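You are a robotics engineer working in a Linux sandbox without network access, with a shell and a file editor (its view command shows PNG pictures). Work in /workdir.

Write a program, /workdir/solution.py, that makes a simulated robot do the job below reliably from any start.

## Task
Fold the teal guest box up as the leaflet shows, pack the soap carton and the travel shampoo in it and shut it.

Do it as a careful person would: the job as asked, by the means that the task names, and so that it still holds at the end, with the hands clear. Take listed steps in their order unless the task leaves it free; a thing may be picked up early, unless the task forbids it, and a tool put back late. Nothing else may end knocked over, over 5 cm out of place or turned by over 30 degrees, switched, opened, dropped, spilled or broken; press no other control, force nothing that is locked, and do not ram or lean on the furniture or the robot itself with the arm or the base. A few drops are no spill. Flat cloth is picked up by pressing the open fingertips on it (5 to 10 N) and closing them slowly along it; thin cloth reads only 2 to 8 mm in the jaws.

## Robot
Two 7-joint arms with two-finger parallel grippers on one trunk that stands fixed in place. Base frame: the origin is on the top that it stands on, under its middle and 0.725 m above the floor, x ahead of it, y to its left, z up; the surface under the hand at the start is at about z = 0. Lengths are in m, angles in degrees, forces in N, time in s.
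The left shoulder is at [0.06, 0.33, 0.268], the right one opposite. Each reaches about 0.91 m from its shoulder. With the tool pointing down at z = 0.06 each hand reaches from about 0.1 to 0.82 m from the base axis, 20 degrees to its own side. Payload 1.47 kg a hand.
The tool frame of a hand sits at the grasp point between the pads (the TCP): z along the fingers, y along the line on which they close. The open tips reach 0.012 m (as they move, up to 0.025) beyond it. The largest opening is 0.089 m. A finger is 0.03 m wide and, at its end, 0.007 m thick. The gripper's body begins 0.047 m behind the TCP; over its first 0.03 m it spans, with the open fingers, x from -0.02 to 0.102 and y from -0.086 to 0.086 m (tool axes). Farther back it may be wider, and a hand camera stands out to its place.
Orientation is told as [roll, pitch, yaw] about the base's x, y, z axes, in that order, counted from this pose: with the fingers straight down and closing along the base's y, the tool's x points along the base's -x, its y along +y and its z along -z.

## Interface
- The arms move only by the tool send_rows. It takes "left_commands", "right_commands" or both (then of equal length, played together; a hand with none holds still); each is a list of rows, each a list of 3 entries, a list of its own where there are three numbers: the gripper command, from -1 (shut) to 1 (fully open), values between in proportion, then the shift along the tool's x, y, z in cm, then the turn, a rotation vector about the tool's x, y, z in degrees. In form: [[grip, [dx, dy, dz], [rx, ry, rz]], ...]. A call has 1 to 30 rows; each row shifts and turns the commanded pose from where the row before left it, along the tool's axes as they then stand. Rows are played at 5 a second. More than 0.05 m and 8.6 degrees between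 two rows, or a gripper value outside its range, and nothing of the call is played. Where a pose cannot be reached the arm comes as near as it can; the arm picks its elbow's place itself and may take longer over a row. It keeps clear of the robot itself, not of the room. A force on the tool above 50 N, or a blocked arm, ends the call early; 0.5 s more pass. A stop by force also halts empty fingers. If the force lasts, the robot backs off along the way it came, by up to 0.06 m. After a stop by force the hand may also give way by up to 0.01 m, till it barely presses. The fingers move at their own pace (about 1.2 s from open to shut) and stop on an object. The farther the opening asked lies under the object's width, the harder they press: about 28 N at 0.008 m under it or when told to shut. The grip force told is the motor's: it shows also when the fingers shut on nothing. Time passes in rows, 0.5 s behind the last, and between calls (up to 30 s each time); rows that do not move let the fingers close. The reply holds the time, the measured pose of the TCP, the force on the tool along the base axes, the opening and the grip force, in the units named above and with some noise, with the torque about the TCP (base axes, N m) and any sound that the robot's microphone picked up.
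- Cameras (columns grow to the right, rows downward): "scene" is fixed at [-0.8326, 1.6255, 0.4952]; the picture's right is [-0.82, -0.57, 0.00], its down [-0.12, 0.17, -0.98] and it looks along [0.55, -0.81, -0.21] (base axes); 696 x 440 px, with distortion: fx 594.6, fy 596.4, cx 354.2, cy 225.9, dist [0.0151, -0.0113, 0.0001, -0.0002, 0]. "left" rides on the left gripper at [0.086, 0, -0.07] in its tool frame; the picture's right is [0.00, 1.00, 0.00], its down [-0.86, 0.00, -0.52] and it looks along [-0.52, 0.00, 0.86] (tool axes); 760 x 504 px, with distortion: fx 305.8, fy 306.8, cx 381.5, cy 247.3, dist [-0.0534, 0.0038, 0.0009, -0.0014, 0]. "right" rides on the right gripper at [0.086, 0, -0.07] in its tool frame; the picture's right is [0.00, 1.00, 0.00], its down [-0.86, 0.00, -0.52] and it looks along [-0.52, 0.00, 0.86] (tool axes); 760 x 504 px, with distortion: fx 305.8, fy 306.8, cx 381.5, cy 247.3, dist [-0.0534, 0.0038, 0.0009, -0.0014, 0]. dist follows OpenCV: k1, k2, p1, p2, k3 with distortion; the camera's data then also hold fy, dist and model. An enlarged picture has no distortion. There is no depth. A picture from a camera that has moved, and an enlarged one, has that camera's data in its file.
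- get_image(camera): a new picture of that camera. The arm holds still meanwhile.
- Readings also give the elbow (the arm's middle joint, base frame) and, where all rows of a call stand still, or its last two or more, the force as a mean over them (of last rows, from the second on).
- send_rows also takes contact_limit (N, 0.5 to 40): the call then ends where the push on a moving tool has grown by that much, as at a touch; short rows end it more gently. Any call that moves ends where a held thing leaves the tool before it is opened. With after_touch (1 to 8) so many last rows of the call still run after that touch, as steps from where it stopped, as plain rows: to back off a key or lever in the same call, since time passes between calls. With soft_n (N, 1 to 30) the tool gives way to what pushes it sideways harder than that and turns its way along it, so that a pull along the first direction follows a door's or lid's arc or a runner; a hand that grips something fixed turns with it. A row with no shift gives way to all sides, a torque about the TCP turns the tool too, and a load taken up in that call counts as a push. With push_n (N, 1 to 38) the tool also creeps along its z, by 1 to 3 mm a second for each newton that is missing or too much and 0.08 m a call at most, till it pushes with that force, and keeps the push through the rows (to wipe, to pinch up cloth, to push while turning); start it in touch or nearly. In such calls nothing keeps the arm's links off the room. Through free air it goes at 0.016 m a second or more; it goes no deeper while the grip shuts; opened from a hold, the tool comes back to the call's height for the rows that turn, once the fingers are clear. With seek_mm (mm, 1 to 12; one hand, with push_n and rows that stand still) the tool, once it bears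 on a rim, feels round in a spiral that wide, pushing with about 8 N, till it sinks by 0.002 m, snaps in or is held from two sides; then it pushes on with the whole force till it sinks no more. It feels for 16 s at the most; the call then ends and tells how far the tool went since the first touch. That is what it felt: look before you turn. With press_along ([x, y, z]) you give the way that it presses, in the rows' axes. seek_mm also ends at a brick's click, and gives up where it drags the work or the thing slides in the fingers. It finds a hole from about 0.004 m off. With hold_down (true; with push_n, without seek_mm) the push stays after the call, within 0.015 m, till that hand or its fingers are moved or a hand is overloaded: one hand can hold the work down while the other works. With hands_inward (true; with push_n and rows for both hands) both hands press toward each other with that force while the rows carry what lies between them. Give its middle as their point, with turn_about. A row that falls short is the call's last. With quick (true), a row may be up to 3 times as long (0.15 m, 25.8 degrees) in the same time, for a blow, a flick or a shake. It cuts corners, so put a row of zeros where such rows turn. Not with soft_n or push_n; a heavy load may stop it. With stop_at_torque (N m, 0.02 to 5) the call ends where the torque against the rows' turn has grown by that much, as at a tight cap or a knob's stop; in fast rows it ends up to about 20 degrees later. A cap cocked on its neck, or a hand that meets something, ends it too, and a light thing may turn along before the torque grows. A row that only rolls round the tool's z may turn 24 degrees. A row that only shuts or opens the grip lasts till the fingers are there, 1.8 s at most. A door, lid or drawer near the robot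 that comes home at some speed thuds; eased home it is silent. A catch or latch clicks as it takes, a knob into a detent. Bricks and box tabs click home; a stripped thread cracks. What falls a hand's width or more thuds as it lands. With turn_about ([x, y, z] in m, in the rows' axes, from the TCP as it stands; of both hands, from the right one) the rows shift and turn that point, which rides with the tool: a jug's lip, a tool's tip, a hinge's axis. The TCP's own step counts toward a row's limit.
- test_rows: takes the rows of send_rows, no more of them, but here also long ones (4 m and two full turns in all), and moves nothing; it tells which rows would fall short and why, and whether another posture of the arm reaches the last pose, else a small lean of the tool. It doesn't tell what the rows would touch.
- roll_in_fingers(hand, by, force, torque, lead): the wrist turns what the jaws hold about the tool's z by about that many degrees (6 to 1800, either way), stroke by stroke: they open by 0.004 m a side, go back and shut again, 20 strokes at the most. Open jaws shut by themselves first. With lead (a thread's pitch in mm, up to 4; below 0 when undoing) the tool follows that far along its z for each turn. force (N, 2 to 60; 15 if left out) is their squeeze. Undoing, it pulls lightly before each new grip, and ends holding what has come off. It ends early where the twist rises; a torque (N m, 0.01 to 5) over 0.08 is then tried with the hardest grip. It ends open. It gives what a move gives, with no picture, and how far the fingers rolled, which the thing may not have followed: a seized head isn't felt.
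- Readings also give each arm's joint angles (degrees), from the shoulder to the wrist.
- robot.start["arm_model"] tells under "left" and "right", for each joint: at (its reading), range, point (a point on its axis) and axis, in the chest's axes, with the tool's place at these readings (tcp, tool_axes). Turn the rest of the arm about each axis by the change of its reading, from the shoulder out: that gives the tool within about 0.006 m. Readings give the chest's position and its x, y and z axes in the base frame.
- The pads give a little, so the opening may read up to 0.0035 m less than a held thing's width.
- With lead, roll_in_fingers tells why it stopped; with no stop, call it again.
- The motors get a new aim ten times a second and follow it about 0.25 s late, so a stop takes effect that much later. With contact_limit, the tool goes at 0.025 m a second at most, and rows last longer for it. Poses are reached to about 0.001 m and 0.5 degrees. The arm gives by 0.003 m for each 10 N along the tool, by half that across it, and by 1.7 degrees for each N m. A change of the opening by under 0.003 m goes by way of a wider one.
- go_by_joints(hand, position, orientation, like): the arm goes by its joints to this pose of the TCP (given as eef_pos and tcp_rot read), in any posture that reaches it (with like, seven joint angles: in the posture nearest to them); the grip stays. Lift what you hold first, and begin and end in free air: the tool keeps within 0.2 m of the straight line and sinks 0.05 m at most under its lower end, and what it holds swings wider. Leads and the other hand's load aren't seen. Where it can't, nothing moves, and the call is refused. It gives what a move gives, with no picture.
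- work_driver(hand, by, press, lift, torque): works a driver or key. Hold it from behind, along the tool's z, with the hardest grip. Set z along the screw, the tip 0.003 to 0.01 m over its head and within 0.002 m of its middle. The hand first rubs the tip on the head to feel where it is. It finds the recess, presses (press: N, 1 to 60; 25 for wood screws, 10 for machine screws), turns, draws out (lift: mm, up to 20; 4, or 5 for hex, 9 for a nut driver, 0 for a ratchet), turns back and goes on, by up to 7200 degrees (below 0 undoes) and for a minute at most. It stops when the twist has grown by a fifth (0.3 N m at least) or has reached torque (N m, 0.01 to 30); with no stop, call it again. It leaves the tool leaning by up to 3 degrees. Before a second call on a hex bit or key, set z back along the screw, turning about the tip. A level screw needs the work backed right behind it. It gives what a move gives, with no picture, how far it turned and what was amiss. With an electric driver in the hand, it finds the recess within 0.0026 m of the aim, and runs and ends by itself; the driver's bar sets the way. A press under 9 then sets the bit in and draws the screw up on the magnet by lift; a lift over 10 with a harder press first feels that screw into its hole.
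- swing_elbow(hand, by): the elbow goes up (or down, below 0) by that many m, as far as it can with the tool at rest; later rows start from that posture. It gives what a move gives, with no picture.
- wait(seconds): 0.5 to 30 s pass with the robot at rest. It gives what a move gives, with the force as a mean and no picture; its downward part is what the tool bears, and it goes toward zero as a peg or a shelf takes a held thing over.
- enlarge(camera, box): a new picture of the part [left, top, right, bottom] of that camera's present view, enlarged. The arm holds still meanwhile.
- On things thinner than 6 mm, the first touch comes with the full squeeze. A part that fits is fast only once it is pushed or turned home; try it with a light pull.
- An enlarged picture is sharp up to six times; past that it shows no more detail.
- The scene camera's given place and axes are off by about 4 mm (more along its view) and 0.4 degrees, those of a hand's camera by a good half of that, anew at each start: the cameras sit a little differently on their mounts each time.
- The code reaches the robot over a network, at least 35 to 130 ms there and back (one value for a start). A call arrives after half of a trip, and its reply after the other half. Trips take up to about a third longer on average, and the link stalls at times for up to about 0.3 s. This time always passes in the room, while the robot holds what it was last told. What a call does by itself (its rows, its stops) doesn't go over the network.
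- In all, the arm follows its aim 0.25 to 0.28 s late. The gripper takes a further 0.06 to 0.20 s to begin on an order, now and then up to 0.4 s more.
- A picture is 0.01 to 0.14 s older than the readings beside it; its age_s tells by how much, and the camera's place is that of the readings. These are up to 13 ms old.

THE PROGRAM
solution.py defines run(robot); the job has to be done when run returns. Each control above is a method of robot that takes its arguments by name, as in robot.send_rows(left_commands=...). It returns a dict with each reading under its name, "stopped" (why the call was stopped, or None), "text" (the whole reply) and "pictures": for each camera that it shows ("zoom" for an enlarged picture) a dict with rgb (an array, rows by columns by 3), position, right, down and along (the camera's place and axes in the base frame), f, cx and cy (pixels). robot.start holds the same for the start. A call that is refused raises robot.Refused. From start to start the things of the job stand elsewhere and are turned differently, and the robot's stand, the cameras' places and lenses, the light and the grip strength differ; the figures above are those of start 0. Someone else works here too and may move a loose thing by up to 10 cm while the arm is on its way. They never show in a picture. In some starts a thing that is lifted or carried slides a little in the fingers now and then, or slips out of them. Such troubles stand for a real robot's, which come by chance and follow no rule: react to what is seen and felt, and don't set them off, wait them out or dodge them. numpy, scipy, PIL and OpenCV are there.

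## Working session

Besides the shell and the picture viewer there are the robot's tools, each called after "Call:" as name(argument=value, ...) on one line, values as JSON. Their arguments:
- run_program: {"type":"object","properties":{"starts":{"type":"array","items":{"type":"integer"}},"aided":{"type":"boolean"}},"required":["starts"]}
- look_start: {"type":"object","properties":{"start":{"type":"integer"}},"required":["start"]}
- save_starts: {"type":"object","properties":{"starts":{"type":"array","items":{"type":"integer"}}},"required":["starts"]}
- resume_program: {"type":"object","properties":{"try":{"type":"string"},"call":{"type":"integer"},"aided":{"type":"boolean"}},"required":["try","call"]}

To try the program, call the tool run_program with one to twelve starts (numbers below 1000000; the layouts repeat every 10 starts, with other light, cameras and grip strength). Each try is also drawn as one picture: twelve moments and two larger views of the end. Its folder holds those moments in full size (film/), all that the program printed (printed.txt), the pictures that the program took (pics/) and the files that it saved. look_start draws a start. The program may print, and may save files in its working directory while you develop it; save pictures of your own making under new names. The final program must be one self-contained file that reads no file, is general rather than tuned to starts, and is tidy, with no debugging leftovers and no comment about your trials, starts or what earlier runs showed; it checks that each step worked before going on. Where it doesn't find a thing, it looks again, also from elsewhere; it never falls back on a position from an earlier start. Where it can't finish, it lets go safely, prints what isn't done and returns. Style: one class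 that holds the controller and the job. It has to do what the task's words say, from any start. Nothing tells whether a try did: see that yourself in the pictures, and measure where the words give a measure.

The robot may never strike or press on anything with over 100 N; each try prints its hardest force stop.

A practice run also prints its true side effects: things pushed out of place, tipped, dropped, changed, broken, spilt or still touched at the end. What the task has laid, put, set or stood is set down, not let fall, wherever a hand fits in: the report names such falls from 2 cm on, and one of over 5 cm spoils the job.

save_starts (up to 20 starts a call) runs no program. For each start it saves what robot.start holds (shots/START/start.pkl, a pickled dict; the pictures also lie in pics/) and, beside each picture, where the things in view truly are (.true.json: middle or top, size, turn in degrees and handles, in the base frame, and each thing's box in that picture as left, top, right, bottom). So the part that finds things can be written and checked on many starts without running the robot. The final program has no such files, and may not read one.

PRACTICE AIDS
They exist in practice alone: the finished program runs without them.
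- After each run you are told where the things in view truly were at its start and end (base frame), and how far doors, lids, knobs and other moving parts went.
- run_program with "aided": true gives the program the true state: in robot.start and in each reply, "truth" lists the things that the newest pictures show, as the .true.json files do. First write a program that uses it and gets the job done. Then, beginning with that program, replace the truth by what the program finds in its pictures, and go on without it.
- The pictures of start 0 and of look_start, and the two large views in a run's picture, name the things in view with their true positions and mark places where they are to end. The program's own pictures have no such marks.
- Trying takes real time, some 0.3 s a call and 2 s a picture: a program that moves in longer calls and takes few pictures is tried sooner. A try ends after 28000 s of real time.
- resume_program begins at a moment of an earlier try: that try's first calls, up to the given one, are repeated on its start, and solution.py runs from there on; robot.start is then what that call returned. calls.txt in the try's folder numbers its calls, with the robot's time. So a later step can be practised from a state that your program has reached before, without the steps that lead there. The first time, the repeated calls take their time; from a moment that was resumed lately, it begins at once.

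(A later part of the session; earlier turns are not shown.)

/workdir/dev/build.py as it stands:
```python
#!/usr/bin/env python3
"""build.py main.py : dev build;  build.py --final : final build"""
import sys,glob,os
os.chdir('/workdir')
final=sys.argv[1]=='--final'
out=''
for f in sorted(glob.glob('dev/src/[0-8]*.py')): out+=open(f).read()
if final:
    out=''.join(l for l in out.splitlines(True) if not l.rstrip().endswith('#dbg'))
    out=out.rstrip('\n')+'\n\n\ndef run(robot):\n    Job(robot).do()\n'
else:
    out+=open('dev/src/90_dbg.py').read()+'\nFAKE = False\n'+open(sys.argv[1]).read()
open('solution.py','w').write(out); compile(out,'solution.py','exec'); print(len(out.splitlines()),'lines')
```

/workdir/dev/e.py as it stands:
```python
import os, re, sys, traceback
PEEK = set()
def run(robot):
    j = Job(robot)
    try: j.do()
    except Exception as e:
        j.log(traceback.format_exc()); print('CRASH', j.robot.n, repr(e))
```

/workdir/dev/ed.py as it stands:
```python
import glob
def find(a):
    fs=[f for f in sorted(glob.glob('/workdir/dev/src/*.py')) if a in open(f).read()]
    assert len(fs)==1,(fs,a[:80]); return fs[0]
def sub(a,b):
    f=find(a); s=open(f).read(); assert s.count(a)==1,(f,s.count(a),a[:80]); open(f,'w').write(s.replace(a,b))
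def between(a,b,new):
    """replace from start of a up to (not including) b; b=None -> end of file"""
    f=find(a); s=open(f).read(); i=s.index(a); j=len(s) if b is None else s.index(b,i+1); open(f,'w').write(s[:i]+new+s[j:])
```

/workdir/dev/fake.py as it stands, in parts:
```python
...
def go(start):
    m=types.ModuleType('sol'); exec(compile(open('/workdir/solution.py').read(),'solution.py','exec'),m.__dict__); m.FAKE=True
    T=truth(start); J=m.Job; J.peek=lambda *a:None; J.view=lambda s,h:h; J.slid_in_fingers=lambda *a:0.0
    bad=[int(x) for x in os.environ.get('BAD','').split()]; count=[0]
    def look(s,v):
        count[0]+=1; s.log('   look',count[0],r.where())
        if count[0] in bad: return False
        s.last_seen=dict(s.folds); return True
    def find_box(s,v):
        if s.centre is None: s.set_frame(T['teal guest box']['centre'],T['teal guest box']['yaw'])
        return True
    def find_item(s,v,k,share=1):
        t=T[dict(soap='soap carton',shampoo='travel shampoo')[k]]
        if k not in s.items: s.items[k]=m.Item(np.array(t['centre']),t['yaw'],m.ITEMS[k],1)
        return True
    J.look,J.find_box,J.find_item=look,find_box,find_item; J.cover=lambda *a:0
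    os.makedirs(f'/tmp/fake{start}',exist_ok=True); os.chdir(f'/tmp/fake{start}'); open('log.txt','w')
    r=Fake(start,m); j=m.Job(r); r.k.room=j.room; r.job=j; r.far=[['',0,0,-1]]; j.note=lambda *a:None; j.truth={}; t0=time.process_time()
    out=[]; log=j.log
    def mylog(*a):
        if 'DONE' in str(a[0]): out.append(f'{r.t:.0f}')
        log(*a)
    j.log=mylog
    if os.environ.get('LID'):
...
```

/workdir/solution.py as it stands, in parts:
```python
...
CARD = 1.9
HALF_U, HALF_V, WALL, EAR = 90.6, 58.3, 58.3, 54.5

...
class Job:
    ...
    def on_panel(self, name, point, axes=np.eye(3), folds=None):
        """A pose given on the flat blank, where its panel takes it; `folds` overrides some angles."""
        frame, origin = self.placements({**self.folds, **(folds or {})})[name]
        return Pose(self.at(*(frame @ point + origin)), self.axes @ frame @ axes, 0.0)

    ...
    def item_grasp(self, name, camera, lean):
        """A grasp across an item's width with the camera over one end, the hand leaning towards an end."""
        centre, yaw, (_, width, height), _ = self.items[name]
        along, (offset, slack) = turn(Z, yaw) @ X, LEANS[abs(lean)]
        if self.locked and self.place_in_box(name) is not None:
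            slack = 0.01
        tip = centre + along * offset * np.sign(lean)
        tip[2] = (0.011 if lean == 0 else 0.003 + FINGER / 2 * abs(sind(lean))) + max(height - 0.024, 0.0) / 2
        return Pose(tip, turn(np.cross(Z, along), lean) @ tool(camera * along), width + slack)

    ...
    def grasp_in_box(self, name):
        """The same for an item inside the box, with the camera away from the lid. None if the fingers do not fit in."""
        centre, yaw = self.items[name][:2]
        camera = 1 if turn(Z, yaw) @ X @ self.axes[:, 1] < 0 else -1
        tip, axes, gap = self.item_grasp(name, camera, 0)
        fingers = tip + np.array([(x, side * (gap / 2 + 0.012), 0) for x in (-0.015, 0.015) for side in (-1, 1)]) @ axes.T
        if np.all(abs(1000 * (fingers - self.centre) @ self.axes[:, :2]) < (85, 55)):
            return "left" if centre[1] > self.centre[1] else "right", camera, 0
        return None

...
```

```bash
cd /workdir; cat dev/src/50_walls.py; for s in 700 703 704 705 709 714 701 702; do echo == $s; grep -B3 -E "MISHAP|its limit" runs/050_start$s/log.txt | grep -v "<item\|<route\|<test\|set_gap<bring\|<way" | awk '/FORCED/{exit} {print}' | cut -c1-230 | head -14; done
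```

```text
    # ------------------------------------------------------------------ setting up the walls

    def ear_grasp(self, side, wall, lean, camera):
        """A pinch on a back ear with the back wall at the angle `wall` and the hand leaning forward."""
        tip = self.on_panel(("back ear", side), [side * 114.5, 85.3, CARD / 2], folds={"back": wall, ("back ear", side): 90}).tip
        return Pose(tip, turn(self.axes[:, 0], lean) @ tool(camera * self.axes[:, 1]), 0.0)

    def raise_back(self, side):
        """Swings the back wall up by its ears, hand over hand. The hand opposite `side` keeps hold."""
        first, second = HANDS[side < 0], HANDS[side > 0]
        start = np.clip(self.folds["back"], 0, 40)
        lower = [self.ear_grasp(side, wall, wall - 5, 1) for wall in np.linspace(start, 45, 10)]
        upper = [self.ear_grasp(-side, wall, wall - 63, -1) for wall in np.linspace(45, 90, 10)]
        self.make_room(first, self.at(0, 0))
        self.pinch(first, lower[0], lower, gap=0.035)
        self.move(first, *lower[1:], spin=20)
        self.folds.update(back=45.0, lid=-50.0)
        self.pinch(second, upper[0], upper, gap=0.035)
        self.let_go(first)
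        self.rise(first, 0.12)
        self.move(second, *upper[1:], spin=20)
        self.folds.update(back=89.0, lid=-40.0)

    def straddle(self, side, outer, lean, gap):
        """A pose over a side wall, given the outer fingertip's place (u, z) and the lean outward."""
        half = 500 * gap
        tip = self.at(side * (outer[0] - half * cosd(lean)), 0, outer[1] + half * sind(lean))
        return Pose(tip, turn(self.axes[:, 1], side * lean) @ tool(-self.axes[:, 1]), gap)

    def side_grasp(self, side, gap):
        """Low over a finished side wall."""
        return self.straddle(side, (HALF_U - 2.35, 12), 0, 0.0)._replace(gap=gap)

    def roll_side(self, side):
        """One finger raises the outer wall; the other rolls the inner wall over and strokes it down into its slots."""
        hand, lean, raising = HANDS[side < 0], 52, []
        for angle in np.linspace(self.folds["outer", side] - 3, 89, 14):
            slope, below = max(angle, 90 - lean), np.interp(angle, [25, 60], [6, 10])
            u = HALF_U + WALL * cosd(angle) - below * cosd(slope) + 1.2
            z = WALL * sind(angle) - below * sind(slope)
            raising.append(self.straddle(side, (u, max(z, 8)), lean, OPEN))
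        overhang = max(WALL * cosd(self.side_angle(side)) / 1000, 0.0)
        beside = raising[0]._replace(tip=raising[0].tip + side * self.axes[:, 0] * (0.016 + overhang))
        # The fingers follow their orders late: in small steps the outer one keeps the wall up all the same.
        tipping = [self.straddle(side, (92.5, 49), lean - 6 * share, OPEN - 0.041 * share) for share in np.linspace(0, 1, 13)]
        rolling = [self.straddle(side, (92.5, z), tilt, gap) for z, tilt, gap in (
            (49, 22, 0.044), (43, 0, 0.039), (37, 0, 0.032), (32, 0, 0.026), (22, 0, 0.02), (12, 0, 0.02)) for _ in range(3)]
        self.travel(hand, beside, beside.tip[2] + 0.08, then=raising + tipping[-1:] + rolling)
        self.rolled[side] = self.clicks
        self.peek('beside', hand)  #dbg
        self.move(hand, *raising, *tipping, *tipping[-1:] * 2, speed=0.04, spin=20)
        self.peek('outer up', hand)  #dbg
        if self.width(hand) > tipping[-1].gap + 0.006 or self.move(hand, *rolling, speed=0.03, spin=20, contact_limit=25):
            self.let_go(hand, 0.07)
            raise Failed("a side wall jammed between the fingers")
        self.stroke_down(side)

    def stroke_down(self, side):
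        """Fingers astride a rolled side wall squeeze it lightly and draw its inner wall down, against the ears inside."""
        hand, loose, tight = HANDS[side < 0], self.side_grasp(side, 0.012), self.side_grasp(side, 0.0025)
        self.move(hand, *[loose] * 3, *[tight] * 4, speed=0.03)
        self.centre = self.centre + self.axes[:, 0] * (self.axes[:, 0] @ (self.measured(hand).tip - tight.tip))
        self.peek('shut', hand)  #dbg
        for _ in range(3):
            if self.tabs_heard(side) < 2:
                self.move(hand, *[loose] * 2, *[lifted(loose, 0.012)] * 2, *[lifted(tight, 0.012)] * 4, speed=0.03)
                self.move(hand, lifted(tight, -0.006), speed=0.012)
                self.peek('pulled', hand)  #dbg
        self.folds.update({(part, side): 90.0 for part in SIDE_WALL})
        self.let_go(hand, 0.03)

    def sprang_back(self, side):
        """Looks whether the side wall that was just let go of juts out over the table again."""
        view = self.view(HANDS[side < 0])
        sprung = {**self.folds, **{(part, side): angle for part, angle in SPRUNG.items()}}
        self.log('   <sprung', [round(self.cover([view], self.traced(f), self.place())) for f in (self.folds, sprung)])  #dbg
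        if max(self.folds, sprung, key=lambda folds: self.cover([view], self.traced(folds), self.place())) is sprung:
            self.folds = sprung
        elif not self.look(view):
            raise Failed("the box does not look as it should")
        return not self.rolled_over(side)

    def press_rim(self, side):
        """Open fingers press a side wall's tabs home; they stay there and hold the box."""
        hand = HANDS[side < 0]
        above = Pose(self.at(side * 88, 0, 68), tool(side * self.axes[:, 0]), 0.06)
        self.travel(hand, above, 0.08)
        self.move(hand, *[lifted(above, -0.015)] * 3, speed=0.015)
        self.peek('pressed', hand)  #dbg

    def tabs_heard(self, side):
        return self.clicks - self.rolled[side]

    def rolled_over(self, side):
        return self.tabs_heard(side) or self.folds["outer", side] > 72 and self.side_angle(side) > 200

    def press_home(self, side):
        """Presses on a rolled side wall, a little harder each time, till both its tabs have clicked."""
        hand = HANDS[side < 0]
        self.press_rim(side)
        for deeper in (0.0, 0.001, 0.001, 0.0):
            if self.tabs_heard(side) < 2:
                self.move(hand, *[self.shifted(hand, -Z * deeper)] * 3)

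    def note_locked(self, side):
        self.locked.append(side)
        for folds in (self.folds, self.last_seen):
            folds.update({(part, side): 90.0 for part in SIDE_WALL}, front=84.5, back=88.5)

    def lock_side(self, side):
        for _ in range(3):
            self.roll_side(side)
            if not self.sprang_back(side):
                break
        else:
            raise Failed("a side wall springs back")
        self.press_home(side)
        if self.tabs_heard(side) < 2:
            raise Failed("the tabs of a side wall did not click home")
        self.note_locked(side)

    def mend(self, side):
        """After a failed roll: a wall that stays up is stroked down and pressed again, any other has its rim creased anew."""
        if not self.rolled_over(side):
            self.crease_rim(side)
            del self.rolled[side]
            return self.crease_rim_till_it_stays(side)
        if self.tabs_heard(side) < 2:
            astride = self.side_grasp(side, 0.035)
            self.travel(HANDS[side < 0], lifted(astride, 0.07), 0.09, then=[astride])
            self.move(HANDS[side < 0], astride, speed=0.025, contact_limit=15)
            self.stroke_down(side)
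        self.press_home(side)
        self.note_locked(side)

    def lock_walls(self):
        self.bring_to(BOX_WORK, 0.01 if self.rolled else 0.02)
        for side in set(self.rolled) - set(self.locked):
            self.mend(side)
        if not self.locked:
            self.raise_back(self.roomy_side)
            self.lock_side(self.roomy_side)
            self.let_go(HANDS[self.roomy_side > 0])
        elif len(self.locked) == 1:
            self.press_rim(self.locked[0])
        if len(self.locked) == 1:
            self.lock_side(-self.locked[0])
        self.play({hand: self.line(self.aim[hand], [self.shifted(hand, Z * 0.05)]) for hand in HANDS})
        self.confirm(HANDS[self.roomy_side < 0])

    def set_up_walls(self):
        self.repeat(self.lock_walls, lambda: len(self.locked) == 2, "the side walls do not lock", tries=5)

== 700
[193 327s] set_gap<grip_card<crease_rim l p=[0.289 0.184 0.014] b=[156.4   0.3  14. ] e=[-0.3  2.8 -0.9]/1 F=[2.0, 6.1, 0.8] w=1.6 O=[-3 -5 19] j=[ 40 -13  -8 169  -5  25  37] 
[194 331s] crease_rim<repeat<crease_rim_till_it_stays l p=[0.29  0.119 0.073] b=[92.3 -0.3 72.6] e=[ 0.3  0.6 -1.5]/1 F=[0.7, 2.0, -2.9] w=1.6 O=[-3 -4 17] j=[ 44 -18  -2 159  -1  39  44] 
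[195 335s] crease_rim<repeat<crease_rim_till_it_stays l p=[0.29  0.119 0.054] b=[91.9 -0.7 54.3] e=[ 0.7  0.3 -0.9]/1 F=[0.0, 2.4, -0.2] w=1.6 O=[-3 -3 18] j=[ 44 -14  -2 160  -1  34  44] 
[196 340s] crease_rim<repeat<crease_rim_till_it_stays l p=[0.29  0.176 0.02 ] b=[149.3  -0.2  20.2] e=[ 0.2  1.  12.7]/2 F=[0.0, 0.3, 0.2] w=1.6 j=[ 38  -8   2 160 -16  37  53] row 22 (right hand): the force on the tool passed its
--
[325 601s] travel<bring_over<bring_over l p=[0.294 0.056 0.089] b=[29.5  1.3 89.1] e=[ 0.3  0.5 -0.8]/0 F=[0.3, -0.5, -0.2] w=41.6 j=[ 43 -10   6 149   2  41  46] 
   <325> MISHAP the soap has slipped from the fingers
--
[369 666s] travel<bring_over<bring_over r p=[ 0.292 -0.008  0.09 ] b=[-34.1   1.1  90. ] e=[ 0.4 -0.1  0.1]/0 F=[-0.3, 0.1, -0.1] w=32.1 j=[ 10  -5  44 142   6  42  51] 
   <369> MISHAP the shampoo has slipped from the fingers
== 703
   <pick soap right -1 15
[24 33s] travel<pick<move_away r p=[0.114 0.131 0.107] b=[-293.5  -24.7  107. ] e=[ 13.8 -20.3  22.9]/14 F=[0.3, -0.2, 0.1] w=78.1 j=[ 74   0   9 141   3  25  -8]  right hand out of reach, approached as far as the arm can: row 24 
   <24> MISHAP the right arm did not get where it was sent
--
[278 452s] lever<fold_flap<crease_once r p=[ 0.299 -0.218  0.048] b=[-194.7    0.1   48.1] e=[-0.1 -0.6  0.3]/0 F=[0.8, -0.4, 0.6] w=0.0 O=[-4  4 18] j=[  3 -26  27 169  19  36  99] 
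[279 453s] lever<fold_flap<crease_once r p=[ 0.3   -0.259  0.04 ] b=[-235.7    0.5   40.3] e=[-0.5 -0.3  0.6]/0 F=[0.1, 0.0, 1.0] w=0.0 O=[-3  4 18] j=[ -1 -27  22 172  17  35  92] 
[280 454s] fold_flap<crease_once<step r p=[ 0.3   -0.254  0.007] b=[-230.     0.1    6.5] e=[-0.1  1.4  0.5]/0 F=[0.8, 0.4, -1.1] w=0.0 O=[-3  4 18] j=[ -2 -16  25 172  17  24  94] 
[281 456s] fold_flap<crease_once<step r p=[ 0.3   -0.236  0.02 ] b=[-212.8   -1.    19.6] e=[  2.9 -47.7 -18. ]/0 F=[0.2, -0.8, 0.7] w=0.0 O=[0 2 4] j=[  0 -19  26 171  18  28  96] row 5 (left hand): the force on the tool passed i
--
[366 638s] travel<bring_over<bring_over r p=[ 0.281 -0.05   0.09 ] b=[-28.4   2.2  90.5] e=[-0.7  0.6  0.6]/0 F=[0.3, 0.3, -0.3] w=41.7 j=[ 39 -11  13 149   4  42  52] 
   <366> MISHAP the soap has slipped from the fingers
--
[412 702s] travel<bring_over<bring_over r p=[0.286 0.015 0.09 ] b=[34.2  1.6 89.6] e=[-0.1  0.2 -0.3]/0 F=[-0.1, 1.6, -0.3] w=31.4 j=[ 53  -1   4 138   0  42  59] 
   <412> MISHAP the shampoo has slipped from the fingers
== 704
[26 34s] pick<move_away<repeat r p=[ 0.16  -0.222  0.064] b=[-129.9 -216.8   63.5] e=[-0.1 -0.6 -1.3]/0 F=[0.4, 1.0, -1.0] w=41.9 j=[-75 -40  91 151  43  97 163] 
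[27 37s] by_joints<travel<bring_over r p=[ 0.202 -0.299  0.112] b=[-126.2 -303.7  112.4] e=[-87.4  20.4  47.6]/47 F=[-0.3, -0.2, 0.1] w=31.7 j=[-19  -7  49 147  -6  88 168] ght hand): the held thing left the tool
   <27> MISHAP the right arm did not get where it was sent
--
[330 568s] travel<bring_over<bring_over l p=[0.295 0.05  0.091] b=[28.4  1.1 90.6] e=[ 0.3 -0.6  0.7]/0 F=[-0.8, 0.2, -0.1] w=41.8 j=[ 36 -10  15 148   4  42  45] 
   <330> MISHAP the soap has slipped from the fingers
--
[376 632s] travel<bring_over<bring_over r p=[ 0.294 -0.007  0.091] b=[-32.3   1.4  90.6] e=[0.2 1.7 0.7]/0 F=[0.5, 0.9, -0.4] w=32.3 j=[ 10  -5  44 141   4  42  53] 
   <376> MISHAP the shampoo has slipped from the fingers
== 705
[254 413s] by_joints<true_up<fold_flap r p=[ 0.29  -0.256  0.076] b=[-231.3    0.    75.5] e=[-0.   0.1 -0.5]/0 F=[-0.3, -0.2, -0.2] w=0.0 O=[-4  3 19] j=[ -1 -38  23 171  19  47  94] 
   <255> fold_flap: box=[0.293, -0.026, 0.001] yaw=90.0 tilt=0 FW=84 LBE=85 LFE=88 RBE=83 RFE=84 RIW=16 ROW=25 RWT=47
   (255) REJ 57/110(90) err -19.6 -10.3 -4.7 FR+6 be-+6 i-+28 
   <255> MISHAP the box does not look as it should
--
[360 620s] pick<pack_one<repeat r p=[ 0.196 -0.555  0.054] b=[-528.4   89.3   54.3] e=[ 0.2  1.1 -1.7]/0 F=[0.2, 0.0, 0.5] w=77.7 j=[-30 -27 -34 169 -25  37  40] 
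[361 622s] pick<pack_one<repeat r p=[ 0.196 -0.556  0.022] b=[-529.4   89.6   22. ] e=[-0.   0.1 11. ]/1 F=[-0.4, 0.7, 0.0] w=78.0 j=[-29 -18 -38 170 -24  26  38] row 9 (right hand): touch
   <361> MISHAP a finger came down on the soap
--
[391 669s] travel<bring_over<bring_over r p=[ 0.293 -0.057  0.09 ] b=[-28.4   1.3  90. ] e=[0.2 0.6 0.1]/0 F=[-0.4, -0.2, 0.1] w=42.7 j=[ 37 -11  13 149   4  42  48] 
   <391> MISHAP the soap has slipped from the fingers
--
[440 734s] travel<bring_over<bring_over l p=[0.295 0.006 0.09 ] b=[34.5  0.8 89.9] e=[ 0.8  0.5 -0. ]/0 F=[0.5, -0.6, 0.5] w=32.4 j=[ 51  -3   3 141   0  42  53] 
   <440> MISHAP the shampoo has slipped from the fingers
== 709
   (46) ok 118/125(125) err 0.7 0.3 -0.1  
[47 75s] drag<raise_a_handle<repeat l p=[0.195 0.139 0.012] b=[-19.2 -25.8  12. ] e=[0.6 0.6 0.1]/0 F=[0.1, 0.4, 0.0] w=88.8 j=[ 27 -20  38 175  31  24  80] 
[48 77s] touch_down<drag<raise_a_handle l p=[0.195 0.138 0.002] b=[-19.6 -26.2   2.2] e=[ 0.7 -0.1  5.2]/0 F=[-1.1, -0.2, 0.7] w=88.8 j=[ 26 -16  39 175  30  20  80] row 5 (left hand): touch
[49 79s] drag<raise_a_handle<repeat l p=[0.193 0.118 0.001] b=[-38.1 -35.2   1.2] e=[13.2 97.2  4. ]/1 F=[-1.1, -0.6, 4.6] w=89.0 j=[ 23 -12  43 172  25  19  86] row 7 (left hand): the force on the tool passed its limit at 50 N 
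[50 80s] rise<drag<raise_a_handle l p=[0.192 0.119 0.099] b=[35.9 -0.3 99.2] e=[-0.2  1.2 -0.8]/0 F=[0.3, -0.4, -0.6] w=88.8 j=[ 29 -40  33 168  27  52  82] 
   <51> drag: box=[0.181, 0.154, 0.001] yaw=57.0 tilt=0
   (51) REJ 13/133(151) err -40.2 7.6 -11.2  
   <51> MISHAP the box does not look as it should
--
   (63) ok 114/120(119) err 0.6 1.0 0.5  
[64 97s] drag<raise_a_handle<repeat l p=[0.179 0.132 0.013] b=[-20.3 -11.   12.8] e=[ 0.8 -0.3  0.9]/0 F=[-0.6, -1.0, -0.5] w=88.8 j=[ 32 -20  38 175  31  25  84] 
[65 99s] touch_down<drag<raise_a_handle l p=[0.179 0.132 0.002] b=[-20.1 -10.7   2.2] e=[ 0.6 -0.   5.2]/0 F=[0.9, 0.8, 0.8] w=88.8 j=[ 31 -16  39 176  31  20  85] row 5 (left hand): touch
[66 101s] drag<raise_a_handle<repeat l p=[0.178 0.114 0.002] b=[-35.9 -20.5   1.7] e=[ 0.4 69.6  4.5]/1 F=[-0.3, -0.2, 2.5] w=89.0 j=[ 28 -13  41 172  26  20  88] row 7 (left hand): the force on the tool passed its limit at 50 N 
--
== 714
[65 101s] travel<pinch<carry l p=[ 0.157 -0.048  0.09 ] b=[-54.4 -59.1  89.7] e=[ 0.9 -0.4  0.7]/0 F=[-0.6, -0.8, -1.1] w=60.1 j=[ 52  -5  24 143   3  42 100] 
   <66> check_box<pinch: box=[0.18, 0.029, 0.001] yaw=27.0 tilt=0 FW=82 LFE=-12 RFE=-12
   (66) REJ 52/85(82) err -2.0 -8.1 -2.8 FR+31 fe--19 fe+-19 
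   <66> MISHAP the box does not look as it should
--
   <303> MISHAP the soap is not where it was
--
[332 586s] travel<bring_over<bring_over l p=[0.293 0.053 0.09 ] b=[28.6  1.7 89.7] e=[-0.2 -0.4 -0.2]/0 F=[-0.2, 0.0, 0.4] w=41.8 j=[ 40 -10  10 149   2  41  46] 
   <332> MISHAP the soap has slipped from the fingers
--
[362 626s] travel<park<make_room l p=[0.288 0.249 0.118] b=[223.7  12.6 117.5] e=[-1.5 -0.8 -2.5]/0 F=[-1.1, 0.6, -0.2] w=88.9 j=[  9 -41  11 168  10  53 102] 
[363 627s] travel<bring_over<bring_over r p=[ 0.289 -0.007  0.091] b=[-32.1   3.2  90.8] e=[-1.6  2.   0.9]/0 F=[0.6, 0.3, 0.5] w=32.5 j=[  8  -6  47 142   6  43  52] 
   <363> MISHAP the shampoo has slipped from the fingers
== 701
[293 535s] pick<pack_one<repeat l p=[0.179 0.525 0.01 ] b=[494.2 133.1   9.5] e=[-1.9  0.  -1.5]/0 F=[-0.2, -0.2, 0.3] w=77.8 j=[-33 -21 -36 176 -31  25  52] 
[294 537s] set_gap<pick<pack_one l p=[0.18  0.526 0.011] b=[495.2 132.4  10.6] e=[-1.1  0.9 -0.4]/0 F=[0.1, 0.2, 0.2] w=42.2 j=[-33 -24 -35 176 -31  28  52] 
[295 538s] set_gap<pick<pack_one l p=[0.18  0.526 0.01 ] b=[495.2 132.6  10.3] e=[-1.3  0.9 -0.7]/0 F=[0.1, -0.9, -0.2] w=77.5 j=[-33 -21 -36 176 -31  25  52] 
   <295> MISHAP the fingers did not take the soap squarely
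--
[326 585s] travel<bring_over<bring_over l p=[0.296 0.056 0.09 ] b=[29.1  0.7 89.7] e=[ 0.8  0.1 -0.2]/0 F=[1.1, -0.8, 0.1] w=41.7 j=[ 44 -10   6 149   1  41  47] 
   <326> MISHAP the soap has slipped from the fingers
--
[366 647s] travel<park<make_room r p=[ 0.29  -0.252  0.121] b=[-281.6   -1.4  121.1] e=[ 0.3 -2.3  1.1]/0 F=[-0.7, -0.2, -0.9] w=88.4 j=[ -6 -45  27 167  22  57  91] 
[367 648s] travel<bring_over<bring_over l p=[ 0.294 -0.006  0.09 ] b=[-35.    2.   89.6] e=[-0.5 -1.  -0.3]/0 F=[0.9, 0.2, 0.1] w=32.3 j=[ 37  -2  18 139   1  42  53] 
   <367> MISHAP the shampoo has slipped from the fingers
--
[384 676s] pick<pack_one<repeat r p=[0.29  0.    0.056] b=[-29.1   3.2  56.3] e=[-0.4  0.3  0.3]/0 F=[0.3, 0.8, -0.5] w=51.8 j=[ 13   3  42 142  -3  36  41] 
[385 679s] pick<pack_one<repeat r p=[0.29  0.    0.026] b=[-29.2   2.9  25.7] e=[-0.1  0.1 14.7]/0 F=[1.2, 0.0, 2.1] w=51.8 j=[ 14   9  40 143 -11  30  46] row 8 (right hand): touch
== 702
[313 557s] pick<pack_one<repeat r p=[ 0.28  -0.345  0.011] b=[-369.9   18.7   10.6] e=[-0.3  0.5 -0.4]/0 F=[0.0, 0.5, 0.7] w=77.9 j=[-27 -24  34 178  32  26 -74] 
[314 558s] set_gap<pick<pack_one r p=[ 0.28  -0.345  0.011] b=[-370.4   18.8   10.6] e=[-0.4  0.  -0.4]/0 F=[-0.7, -0.2, -0.2] w=42.4 j=[-26 -27  34 178  31  29 -73] 
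[315 560s] set_gap<pick<pack_one r p=[ 0.28  -0.345  0.011] b=[-370.3   18.8   10.9] e=[-0.4  0.1 -0.1]/0 F=[0.1, -0.2, -0.2] w=77.8 j=[-27 -24  34 178  31  26 -74] 
   <315> MISHAP the fingers did not take the soap squarely
--
[347 603s] travel<bring_over<bring_over r p=[ 0.295 -0.003  0.089] b=[-29.2   1.6  89.5] e=[-0.1 -0.2 -0.4]/0 F=[0.7, 0.3, -0.5] w=42.1 j=[ 51  -2   3 140   0  42  54] 
   <347> MISHAP the soap has slipped from the fingers
--
[372 637s] rise<travel<bring_over r p=[ 0.293 -0.003  0.086] b=[-28.4   3.6  85.6] e=[-0.8  0.9 -4.3]/1 F=[0.6, -0.9, 0.2] w=41.8 j=[  8  -3  46 141   3  41  54] row 1 (right hand): the held thing left the tool
[373 638s] rise<travel<bring_over r p=[ 0.295 -0.003  0.09 ] b=[-28.7   1.7  90.5] e=[1.  0.6 0.6]/0 F=[0.9, -0.2, -0.2] w=41.8 j=[  8  -4  46 140   4  42  53] 
[374 638s] travel<bring_over<bring_over r p=[ 0.296 -0.003  0.09 ] b=[-28.    0.9  90.2] e=[0.6 1.  0.3]/0 F=[1.4, 0.2, 0.1] w=41.8 j=[  8  -3  46 140   4  42  51] 
   <374> MISHAP the soap has slipped from the fingers
--
[439 722s] travel<bring_over<bring_over l p=[0.293 0.06  0.089] b=[35.9  0.6 89.1] e=[ 0.9  1.9 -0.8]/0 F=[0.5, 0.9, -0.1] w=32.5 j=[ 36 -11  14 149   4  42  47] 
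```

```bash
cd /workdir/dev; python3 - <<'EOF'
from ed import *
sub("            slack = 0.01\n","            slack = 0.007       # the walls and the other item leave the fingers little room\n")
sub('''"""The same for an item inside the box, with the camera away from the lid. None if the fingers do not fit in."""''',
    '''"""Like `easiest_grasp` for an item inside the box, the camera away from the lid. None if no fingers fit in."""''')
EOF
cd ..; python3 dev/build.py dev/e.py; sed -i 's/J.cover=lambda \*a:0/J.cover=lambda *a:0; J.follow_box=lambda *a:(50,50)/' dev/fake.py; TH=0.05 python3 dev/fake.py 1 6 | grep -v "hands -dist\|click"; python3 dev/build.py --final; awk 'length>128{print FILENAME": "FNR": "length}' solution.py; python3 -m pyflakes solution.py 2>&1 | head; python3 - <<'EOF'
import re,ast
s=open('/workdir/solution.py').read(); t=ast.parse(s)
names=[n.name for n in ast.walk(t) if isinstance(n,ast.FunctionDef)]+[x.id for n in t.body if isinstance(n,ast.Assign) for a in n.targets for x in ast.walk(a) if isinstance(x,ast.Name)]
names+=list(set(re.findall(r'self\.(\w+)',s)))
print('used once:',[n for n in names if len(re.findall(r'\b'+n+r'\b',s))<2])
print([l for l in s.splitlines() if re.search(r'dbg|peek|self\.log|truth|open\(|pickle',l)])
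for l in s.splitlines():
    if '#' in l: print(l[l.index('#'):][:140])
EOF
```

```text
2089 lines
The box is folded, packed and shut.
== 1 t= 16 40 99 178 396 524 575 657 684 calls 347 looks 38 cpu 10
   <pick soap left -1 0 <carry left 0.0085 5 <pick soap left -1 0 <pick shampoo left 1 0 drags 1
   over x/z/wall: soap l0 0.286 0.062 -0.095 | soap l0 0.289 0.087 -0.095 | shampoo l0 0.300 0.090 0.050
     travel<travel<pinch l dip 0.104
The box is folded, packed and shut.
== 6 t= 22 41 87 168 389 517 597 679 707 calls 369 looks 37 cpu 12
   <pick soap left 1 30 <carry left 0.007600000000000001 8 <pick soap left 1 0 <pick shampoo right -1 -15 <pick shampoo right 1 0 drags 0
   over x/z/wall: soap l30 0.280 0.062 -0.055 | soap l0 0.304 0.109 -0.021 | shampoo r-15 0.290 0.064 -0.071 | shampoo r0 0.301 0.101 -0.327
1969 lines
solution.py: 1432: 129
python3.13: No module named pyflakes
used once: ['run', '__init__', 'EAR']
[]
# a finger's width
# the blank stays behind this x: the leaflet or the table's edge is there
# what a hand carries stays behind this x, so that it is over the table
# the share of a dragging stroke that the blank follows
# x of the box's middle at three stages of the job
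# Card springs back: how far each kind of flap is creased, where it should rest then, and the least that will do.
# the share of any further creasing that stays
# what a finished side wall is made of
# how a rolled side wall rests if its tabs have not caught
# the lid leans this far from upright while its wings are creased
# to be shut, the box stands at this x and y and is turned this far, its front to one hand
# the lid leans this far from upright while its tuck flap is bent in
# the lid's lean and the tuck flap's angle: home, or with a wing on the contents
# how well the views must bear an item out, in pixels of its colour
# the share of the box's outline that a view must bear out
# the elbows stay this near the middle: a wall may stand beside an arm
# the arm does not keep its elbow swung farther than this
# Grasps by how far the hand leans: how far from an item's middle it takes hold, and by how much it opens wider.
# how far (m, radians) a hand's camera may sit askew
# Where the fingertips go to look round: x, distance from the middle, z, and how far the camera is turned outward.
# The last figure is the share of an item's pixels that will do by then.
# A hand's state: the point midway between the fingertips, the tool's axes, and the opening.
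# A hand camera's view: its place, axes and lens, and maps of what is hidden, teal's edges, each colour and brightness.
# Soap or shampoo as it lies: its middle, the heading of its length, its length, width and height, and its label's side.
# A hold on an item: the hand's pose as it took it, over which end its camera is, and how far it leans.
# A panel of the flat blank: what it hangs on, a point of that crease, the way out from it, its outline.
# ------------------------------------------------------------------ readings
# ------------------------------------------------------------------ the arms' postures
# ------------------------------------------------------------------ moving
# so near the shoulder's singularity the arm trembles
# ------------------------------------------------------------------ the box's shape
# ------------------------------------------------------------------ reading pictures
# ------------------------------------------------------------------ finding the box
# ------------------------------------------------------------------ finding soap and shampoo
# its cap alone does not tell which way it lies
# ------------------------------------------------------------------ looking
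# ------------------------------------------------------------------ creasing the flat blank
# ------------------------------------------------------------------ setting up the walls
# The fingers follow their orders late: in small steps the outer one keeps the wall up all the same.
# ------------------------------------------------------------------ soap and shampoo
# the walls and the other item leave the fingers little room
# ------------------------------------------------------------------ the lid
# ------------------------------------------------------------------ the job
```

```bash
cd /workdir/dev; sed -n 1430,1433p ../solution.py; python3 - <<'EOF'
from ed import *
sub("HALF_U, HALF_V, WALL, EAR = 90.6, 58.3, 58.3, 54.5","HALF_U, HALF_V, WALL = 90.6, 58.3, 58.3")
sub('''        tip = self.on_panel(("back ear", side), [side * 114.5, 85.3, CARD / 2], folds={"back": wall, ("back ear", side): 90}).tip
''','''        ear = "back ear", side
        tip = self.on_panel(ear, [side * 114.5, 85.3, CARD / 2], folds={"back": wall, ear: 90}).tip
''')
EOF
cd ..; python3 dev/build.py dev/e.py; TH=0.05 python3 dev/fake.py 2 | grep -v "hands -dist\|click"; python3 dev/build.py --final; rm -rf dev/src_051; cp -r dev/src dev/src_051; cp solution.py /tmp/sol_final_051.py; cp solution.py dev/sol_final_051.txt
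```

```text
    def ear_grasp(self, side, wall, lean, camera):
        """A pinch on a back ear with the back wall at the angle `wall` and the hand leaning forward."""
        tip = self.on_panel(("back ear", side), [side * 114.5, 85.3, CARD / 2], folds={"back": wall, ("back ear", side): 90}).tip
        return Pose(tip, turn(self.axes[:, 0], lean) @ tool(camera * self.axes[:, 1]), 0.0)
2090 lines
The box is folded, packed and shut.
== 2 t= 16 37 93 171 389 517 589 671 699 calls 361 looks 37 cpu 11
   <pick soap right -1 -15 <carry left 0.0085 5 <pick soap right -1 0 <pick shampoo left 1 30 <pick shampoo left 1 0 drags 0
   over x/z/wall: soap r-15 0.280 0.065 -0.036 | soap r0 0.304 0.109 -0.021 | shampoo l30 0.290 0.061 -0.215 | shampoo l0 0.290 0.086 -0.328
1970 lines
```

Call:
run_program(starts=[1000,1001,1002,1003,1004,1005,1006,1007,1008,1009,1015,1019])

```text
start 1000: the program ran to its end; ended at 829 s after 494 calls; force stops 1, the hardest at 50 N; side effects: none; picture: runs/051_start1000/film.png
truly, at the start (base frame, m): teal guest box middle [0.079, 0.174, 0.001], turned -95.0 degrees; soap carton middle [0.087, 0.579, 0.012], turned -83.0 degrees; teal guest box inside top [0.083, 0.173, 0.002], turned -95.0 degrees; travel shampoo middle [0.196, -0.111, 0.011], turned 179.0 degrees; teal guest box tuck flap middle [0.335, 0.153, 0.001], turned to -0.0 degrees (shut 90.0, open 0.0); leaflet middle [0.484, 0.3, 0.133], turned -74.0 degrees; teal guest box right lid wing middle [0.246, 0.056, 0.001], turned to 0.0 degrees (shut 90.0, open 0.0); teal guest box lid middle [0.252, 0.16, 0.001], turned to -0.0 degrees (shut 90.0, open 0.0); teal guest box right back ear middle [0.155, 0.053, 0.001], turned to 0.0 degrees (shut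 90.0, open 0.0); teal guest box left lid wing middle [0.262, 0.264, 0.001], turned to 0.0 degrees (shut 90.0, open 0.0); teal guest box back wall middle [0.166, 0.167, 0.001], turned to -0.0 degrees (shut 90.0, open 0.0)
truly, at the end (base frame, m): teal guest box middle [0.272, 0.117, 0.001], turned 177.0 degrees; teal guest box lid middle [0.271, 0.113, 0.057], turned to 94.8 degrees (shut 90.0, open 0.0); teal guest box back wall middle [0.268, 0.057, 0.03], turned to 87.3 degrees (shut 90.0, open 0.0); teal guest box left wall top middle [0.36, 0.111, 0.059], turned to 87.8 degrees (shut 90.0, open 0.0); teal guest box front wall middle [0.275, 0.176, 0.03], turned to 87.2 degrees (shut 90.0, open 0.0); teal guest box tuck flap middle [0.275, 0.171, 0.029], turned to 84.4 degrees (shut 90.0, open 0.0); teal guest box left back ear middle [0.358, 0.078, 0.03], turned to 89.5 degrees (shut 90.0, open 0.0); teal guest box left lid wing middle [0.354, 0.109, 0.035], turned to 90.7 degrees (shut 90.0, open 0.0); teal guest box left inner wall middle [0.357, 0.112, 0.031], turned to 91.5 degrees (shut 90.0, open 0.0); teal guest box right wall top middle [0.183, 0.122, 0.059], turned to 88.3 degrees (shut 90.0, open 0.0); teal guest box left outer wall middle [0.363, 0.111, 0.03], turned to 89.5 degrees (shut 90.0, open 0.0); teal guest box right lid wing middle [0.189, 0.119, 0.035], turned to 90.6 degrees (shut 90.0, open 0.0); leaflet middle [0.484, 0.3, 0.133], turned -74.0 degrees; teal guest box right inner wall middle [0.186, 0.122, 0.031], turned to 91.0 degrees (shut 90.0, open 0.0); teal guest box right outer wall middle [0.181, 0.122, 0.03], turned to 89.5 degrees (shut 90.0, open 0.0)
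truly, parts that move: teal guest box tuck flap turns from 90 (shut) to 0 (open) degrees: -0 at the start, -1.3 to 114.4 on the way, 84.4 at the end; teal guest box right lid wing turns from 90 (shut) to 0 (open) degrees: 0 at the start, 0 to 172 on the way, 90.6 at the end; teal guest box lid turns from 90 (shut) to 0 (open) degrees: -0 at the start, -48.6 to 94.8 on the way, 94.8 at the end; teal guest box right back ear turns from 90 (shut) to 0 (open) degrees: 0 at the start, 0 to 164.4 on the way, 89.5 at the end; teal guest box left lid wing turns from 90 (shut) to 0 (open) degrees: 0 at the start, 0 to 172 on the way, 90.7 at the end; teal guest box back wall turns from 90 (shut) to 0 (open) degrees: -0 at the start, -0.1 to 88.9 on the way, 87.3 at the end; teal guest box right inner wall turns from 90 (shut) to 0 (open) degrees: 0 at the start, 0 to 106.6 on the way, 91 at the end; teal guest box right wall top turns from 90 (shut) to 0 (open) degrees: 0 at the start, -3.7 to 96 on the way, 88.3 at the end
Looking again: a finger came down on the shampoo.
The box is folded, packed and shut.

start 1001: the program ran to its end; ended at 759 s after 409 calls; force stops 0; side effects: none; picture: runs/051_start1001/film.png
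truly, at the start (base frame, m): teal guest box middle [0.199, 0.208, 0.001], turned 73.0 degrees; soap carton middle [0.16, -0.071, 0.012], turned 161.0 degrees; teal guest box inside top [0.195, 0.209, 0.002], turned 73.0 degrees; travel shampoo middle [0.102, 0.669, 0.011], turned 112.0 degrees; teal guest box left front ear middle [0.246, 0.074, 0.001], turned to -0.0 degrees (shut 90.0, open 0.0); teal guest box front wall middle [0.282, 0.182, 0.001], turned to 0.0 degrees (shut 90.0, open 0.0); teal guest box right front ear middle [0.315, 0.292, 0.001], turned to -0.0 degrees (shut 90.0, open 0.0); teal guest box left outer wall middle [0.163, 0.094, 0.001], turned to -0.0 degrees (shut 90.0, open 0.0); teal guest box left wall top middle [0.153, 0.064, 0.001], turned to 0.0 degrees (shut 90.0, open 0.0); teal guest box left inner wall middle [0.144, 0.034, 0.001], turned to 0.0 degrees (shut 90.0, open 0.0); teal guest box right outer wall middle [0.234, 0.323, 0.001], turned to -0.0 degrees (shut 90.0, open 0.0); teal guest box right wall top middle [0.244, 0.353, 0.001], turned to 0.0 degrees (shut 90.0, open 0.0)
truly, at the end (base frame, m): teal guest box middle [0.27, 0.114, 0.001], turned 176.0 degrees; teal guest box lid middle [0.27, 0.111, 0.057], turned to 94.2 degrees (shut 90.0, open 0.0); teal guest box back wall middle [0.265, 0.055, 0.03], turned to 87.8 degrees (shut 90.0, open 0.0); teal guest box left wall top middle [0.358, 0.107, 0.059], turned to 89.5 degrees (shut 90.0, open 0.0); teal guest box front wall middle [0.274, 0.174, 0.03], turned to 87.8 degrees (shut 90.0, open 0.0); teal guest box left back ear middle [0.356, 0.074, 0.029], turned to 89.5 degrees (shut 90.0, open 0.0); teal guest box tuck flap middle [0.274, 0.169, 0.029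], turned to 85.0 degrees (shut 90.0, open 0.0); teal guest box left lid wing middle [0.352, 0.106, 0.035], turned to 90.6 degrees (shut 90.0, open 0.0); teal guest box left inner wall middle [0.355, 0.108, 0.031], turned to 89.7 degrees (shut 90.0, open 0.0); teal guest box right wall top middle [0.181, 0.121, 0.059], turned to 90.7 degrees (shut 90.0, open 0.0); teal guest box left outer wall middle [0.361, 0.107, 0.03], turned to 89.5 degrees (shut 90.0, open 0.0); teal guest box right inner wall middle [0.184, 0.121, 0.03], turned to 88.5 degrees (shut 90.0, open 0.0); teal guest box right outer wall middle [0.179, 0.121, 0.03], turned to 89.5 degrees (shut 90.0, open 0.0)
truly, parts that move: teal guest box left front ear turns from 90 (shut) to 0 (open) degrees: -0 at the start, -62.1 to 172 on the way, 89.5 at the end; teal guest box front wall turns from 90 (shut) to 0 (open) degrees: 0 at the start, 0 to 158.7 on the way, 87.8 at the end; teal guest box right front ear turns from 90 (shut) to 0 (open) degrees: -0 at the start, -62.1 to 170.1 on the way, 89.5 at the end; teal guest box left outer wall turns from 90 (shut) to 0 (open) degrees: -0 at the start, -0.1 to 90.5 on the way, 89.5 at the end; teal guest box left wall top turns from 90 (shut) to 0 (open) degrees: 0 at the start, -3.7 to 100 on the way, 89.5 at the end; teal guest box left inner wall turns from 90 (shut) to 0 (open) degrees: 0 at the start, 0 to 104.7 on the way, 89.7 at the end; teal guest box right outer wall turns from 90 (shut) to 0 (open) degrees: -0 at the start, -0.1 to 91.7 on the way, 89.5 at the end; teal guest box right wall top turns from 90 (shut) to 0 (open) degrees: 0 at the start, -3.1 to 100.4 on the way, 90.7 at the end
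Looking again: the shampoo has slipped from the fingers.
The box is folded, packed and shut.

start 1002: the program ran to its end; ended at 760 s after 439 calls; force stops 0; side effects: none; picture: runs/051_start1002/film.png
truly, at the start (base frame, m): teal guest box middle [0.145, 0.098, 0.001], turned 108.0 degrees; soap carton middle [0.165, -0.169, 0.012], turned -92.0 degrees; teal guest box inside top [0.141, 0.097, 0.002], turned 108.0 degrees; travel shampoo middle [0.163, 0.458, 0.011], turned -7.0 degrees; teal guest box left front ear middle [0.262, 0.016, 0.001], turned to -0.0 degrees (shut 90.0, open 0.0); teal guest box front wall middle [0.227, 0.125, 0.001], turned to 0.0 degrees (shut 90.0, open 0.0); teal guest box left inner wall middle [0.201, -0.075, 0.001], turned to 0.0 degrees (shut 90.0, open 0.0); teal guest box left wall top middle [0.191, -0.046, 0.001], turned to -0.0 degrees (shut 90.0, open 0.0); teal guest box left outer wall middle [0.182, -0.016, 0.001], turned to -0.0 degrees (shut 90.0, open 0.0)
truly, at the end (base frame, m): teal guest box middle [0.269, 0.117, 0.001], turned 176.0 degrees; teal guest box lid middle [0.268, 0.114, 0.057], turned to 94.2 degrees (shut 90.0, open 0.0); teal guest box back wall middle [0.264, 0.058, 0.03], turned to 87.8 degrees (shut 90.0, open 0.0); teal guest box left wall top middle [0.357, 0.111, 0.059], turned to 88.4 degrees (shut 90.0, open 0.0); teal guest box front wall middle [0.273, 0.177, 0.03], turned to 87.5 degrees (shut 90.0, open 0.0); teal guest box tuck flap middle [0.273, 0.172, 0.029], turned to 85.0 degrees (shut 90.0, open 0.0); teal guest box left back ear middle [0.355, 0.077, 0.029], turned to 89.5 degrees (shut 90.0, open 0.0); teal guest box left lid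 wing middle [0.351, 0.109, 0.035], turned to 90.4 degrees (shut 90.0, open 0.0); teal guest box left inner wall middle [0.354, 0.111, 0.031], turned to 90.9 degrees (shut 90.0, open 0.0); teal guest box left outer wall middle [0.359, 0.111, 0.03], turned to 89.5 degrees (shut 90.0, open 0.0); teal guest box right wall top middle [0.18, 0.124, 0.059], turned to 89.4 degrees (shut 90.0, open 0.0); teal guest box right inner wall middle [0.183, 0.123, 0.031], turned to 89.9 degrees (shut 90.0, open 0.0); teal guest box right outer wall middle [0.178, 0.124, 0.03], turned to 89.5 degrees (shut 90.0, open 0.0)
truly, parts that move: teal guest box left front ear turns from 90 (shut) to 0 (open) degrees: -0 at the start, -58.1 to 166.5 on the way, 89.5 at the end; teal guest box front wall turns from 90 (shut) to 0 (open) degrees: 0 at the start, 0 to 157.7 on the way, 87.5 at the end; teal guest box left inner wall turns from 90 (shut) to 0 (open) degrees: 0 at the start, 0 to 104.3 on the way, 90.9 at the end; teal guest box left wall top turns from 90 (shut) to 0 (open) degrees: -0 at the start, -3.4 to 99.5 on the way, 88.4 at the end; teal guest box left outer wall turns from 90 (shut) to 0 (open) degrees: -0 at the start, -0.1 to 90.5 on the way, 89.5 at the end; teal guest box left back ear turns from 90 (shut) to 0 (open) degrees: 0 at the start, 0 to 161.5 on the way, 89.5 at the end; teal guest box left lid wing turns from 90 (shut) to 0 (open) degrees: 0 at the start, 0 to 172 on the way, 90.4 at the end; teal guest box back wall turns from 90 (shut) to 0 (open) degrees: -0 at the start, -0.1 to 89.6 on the way, 87.8 at the end
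Looking again: the shampoo has slipped from the fingers.
The box is folded, packed and shut.

start 1003: the program ran to its end; ended at 752 s after 444 calls; force stops 0; side effects: none; picture: runs/051_start1003/film.png
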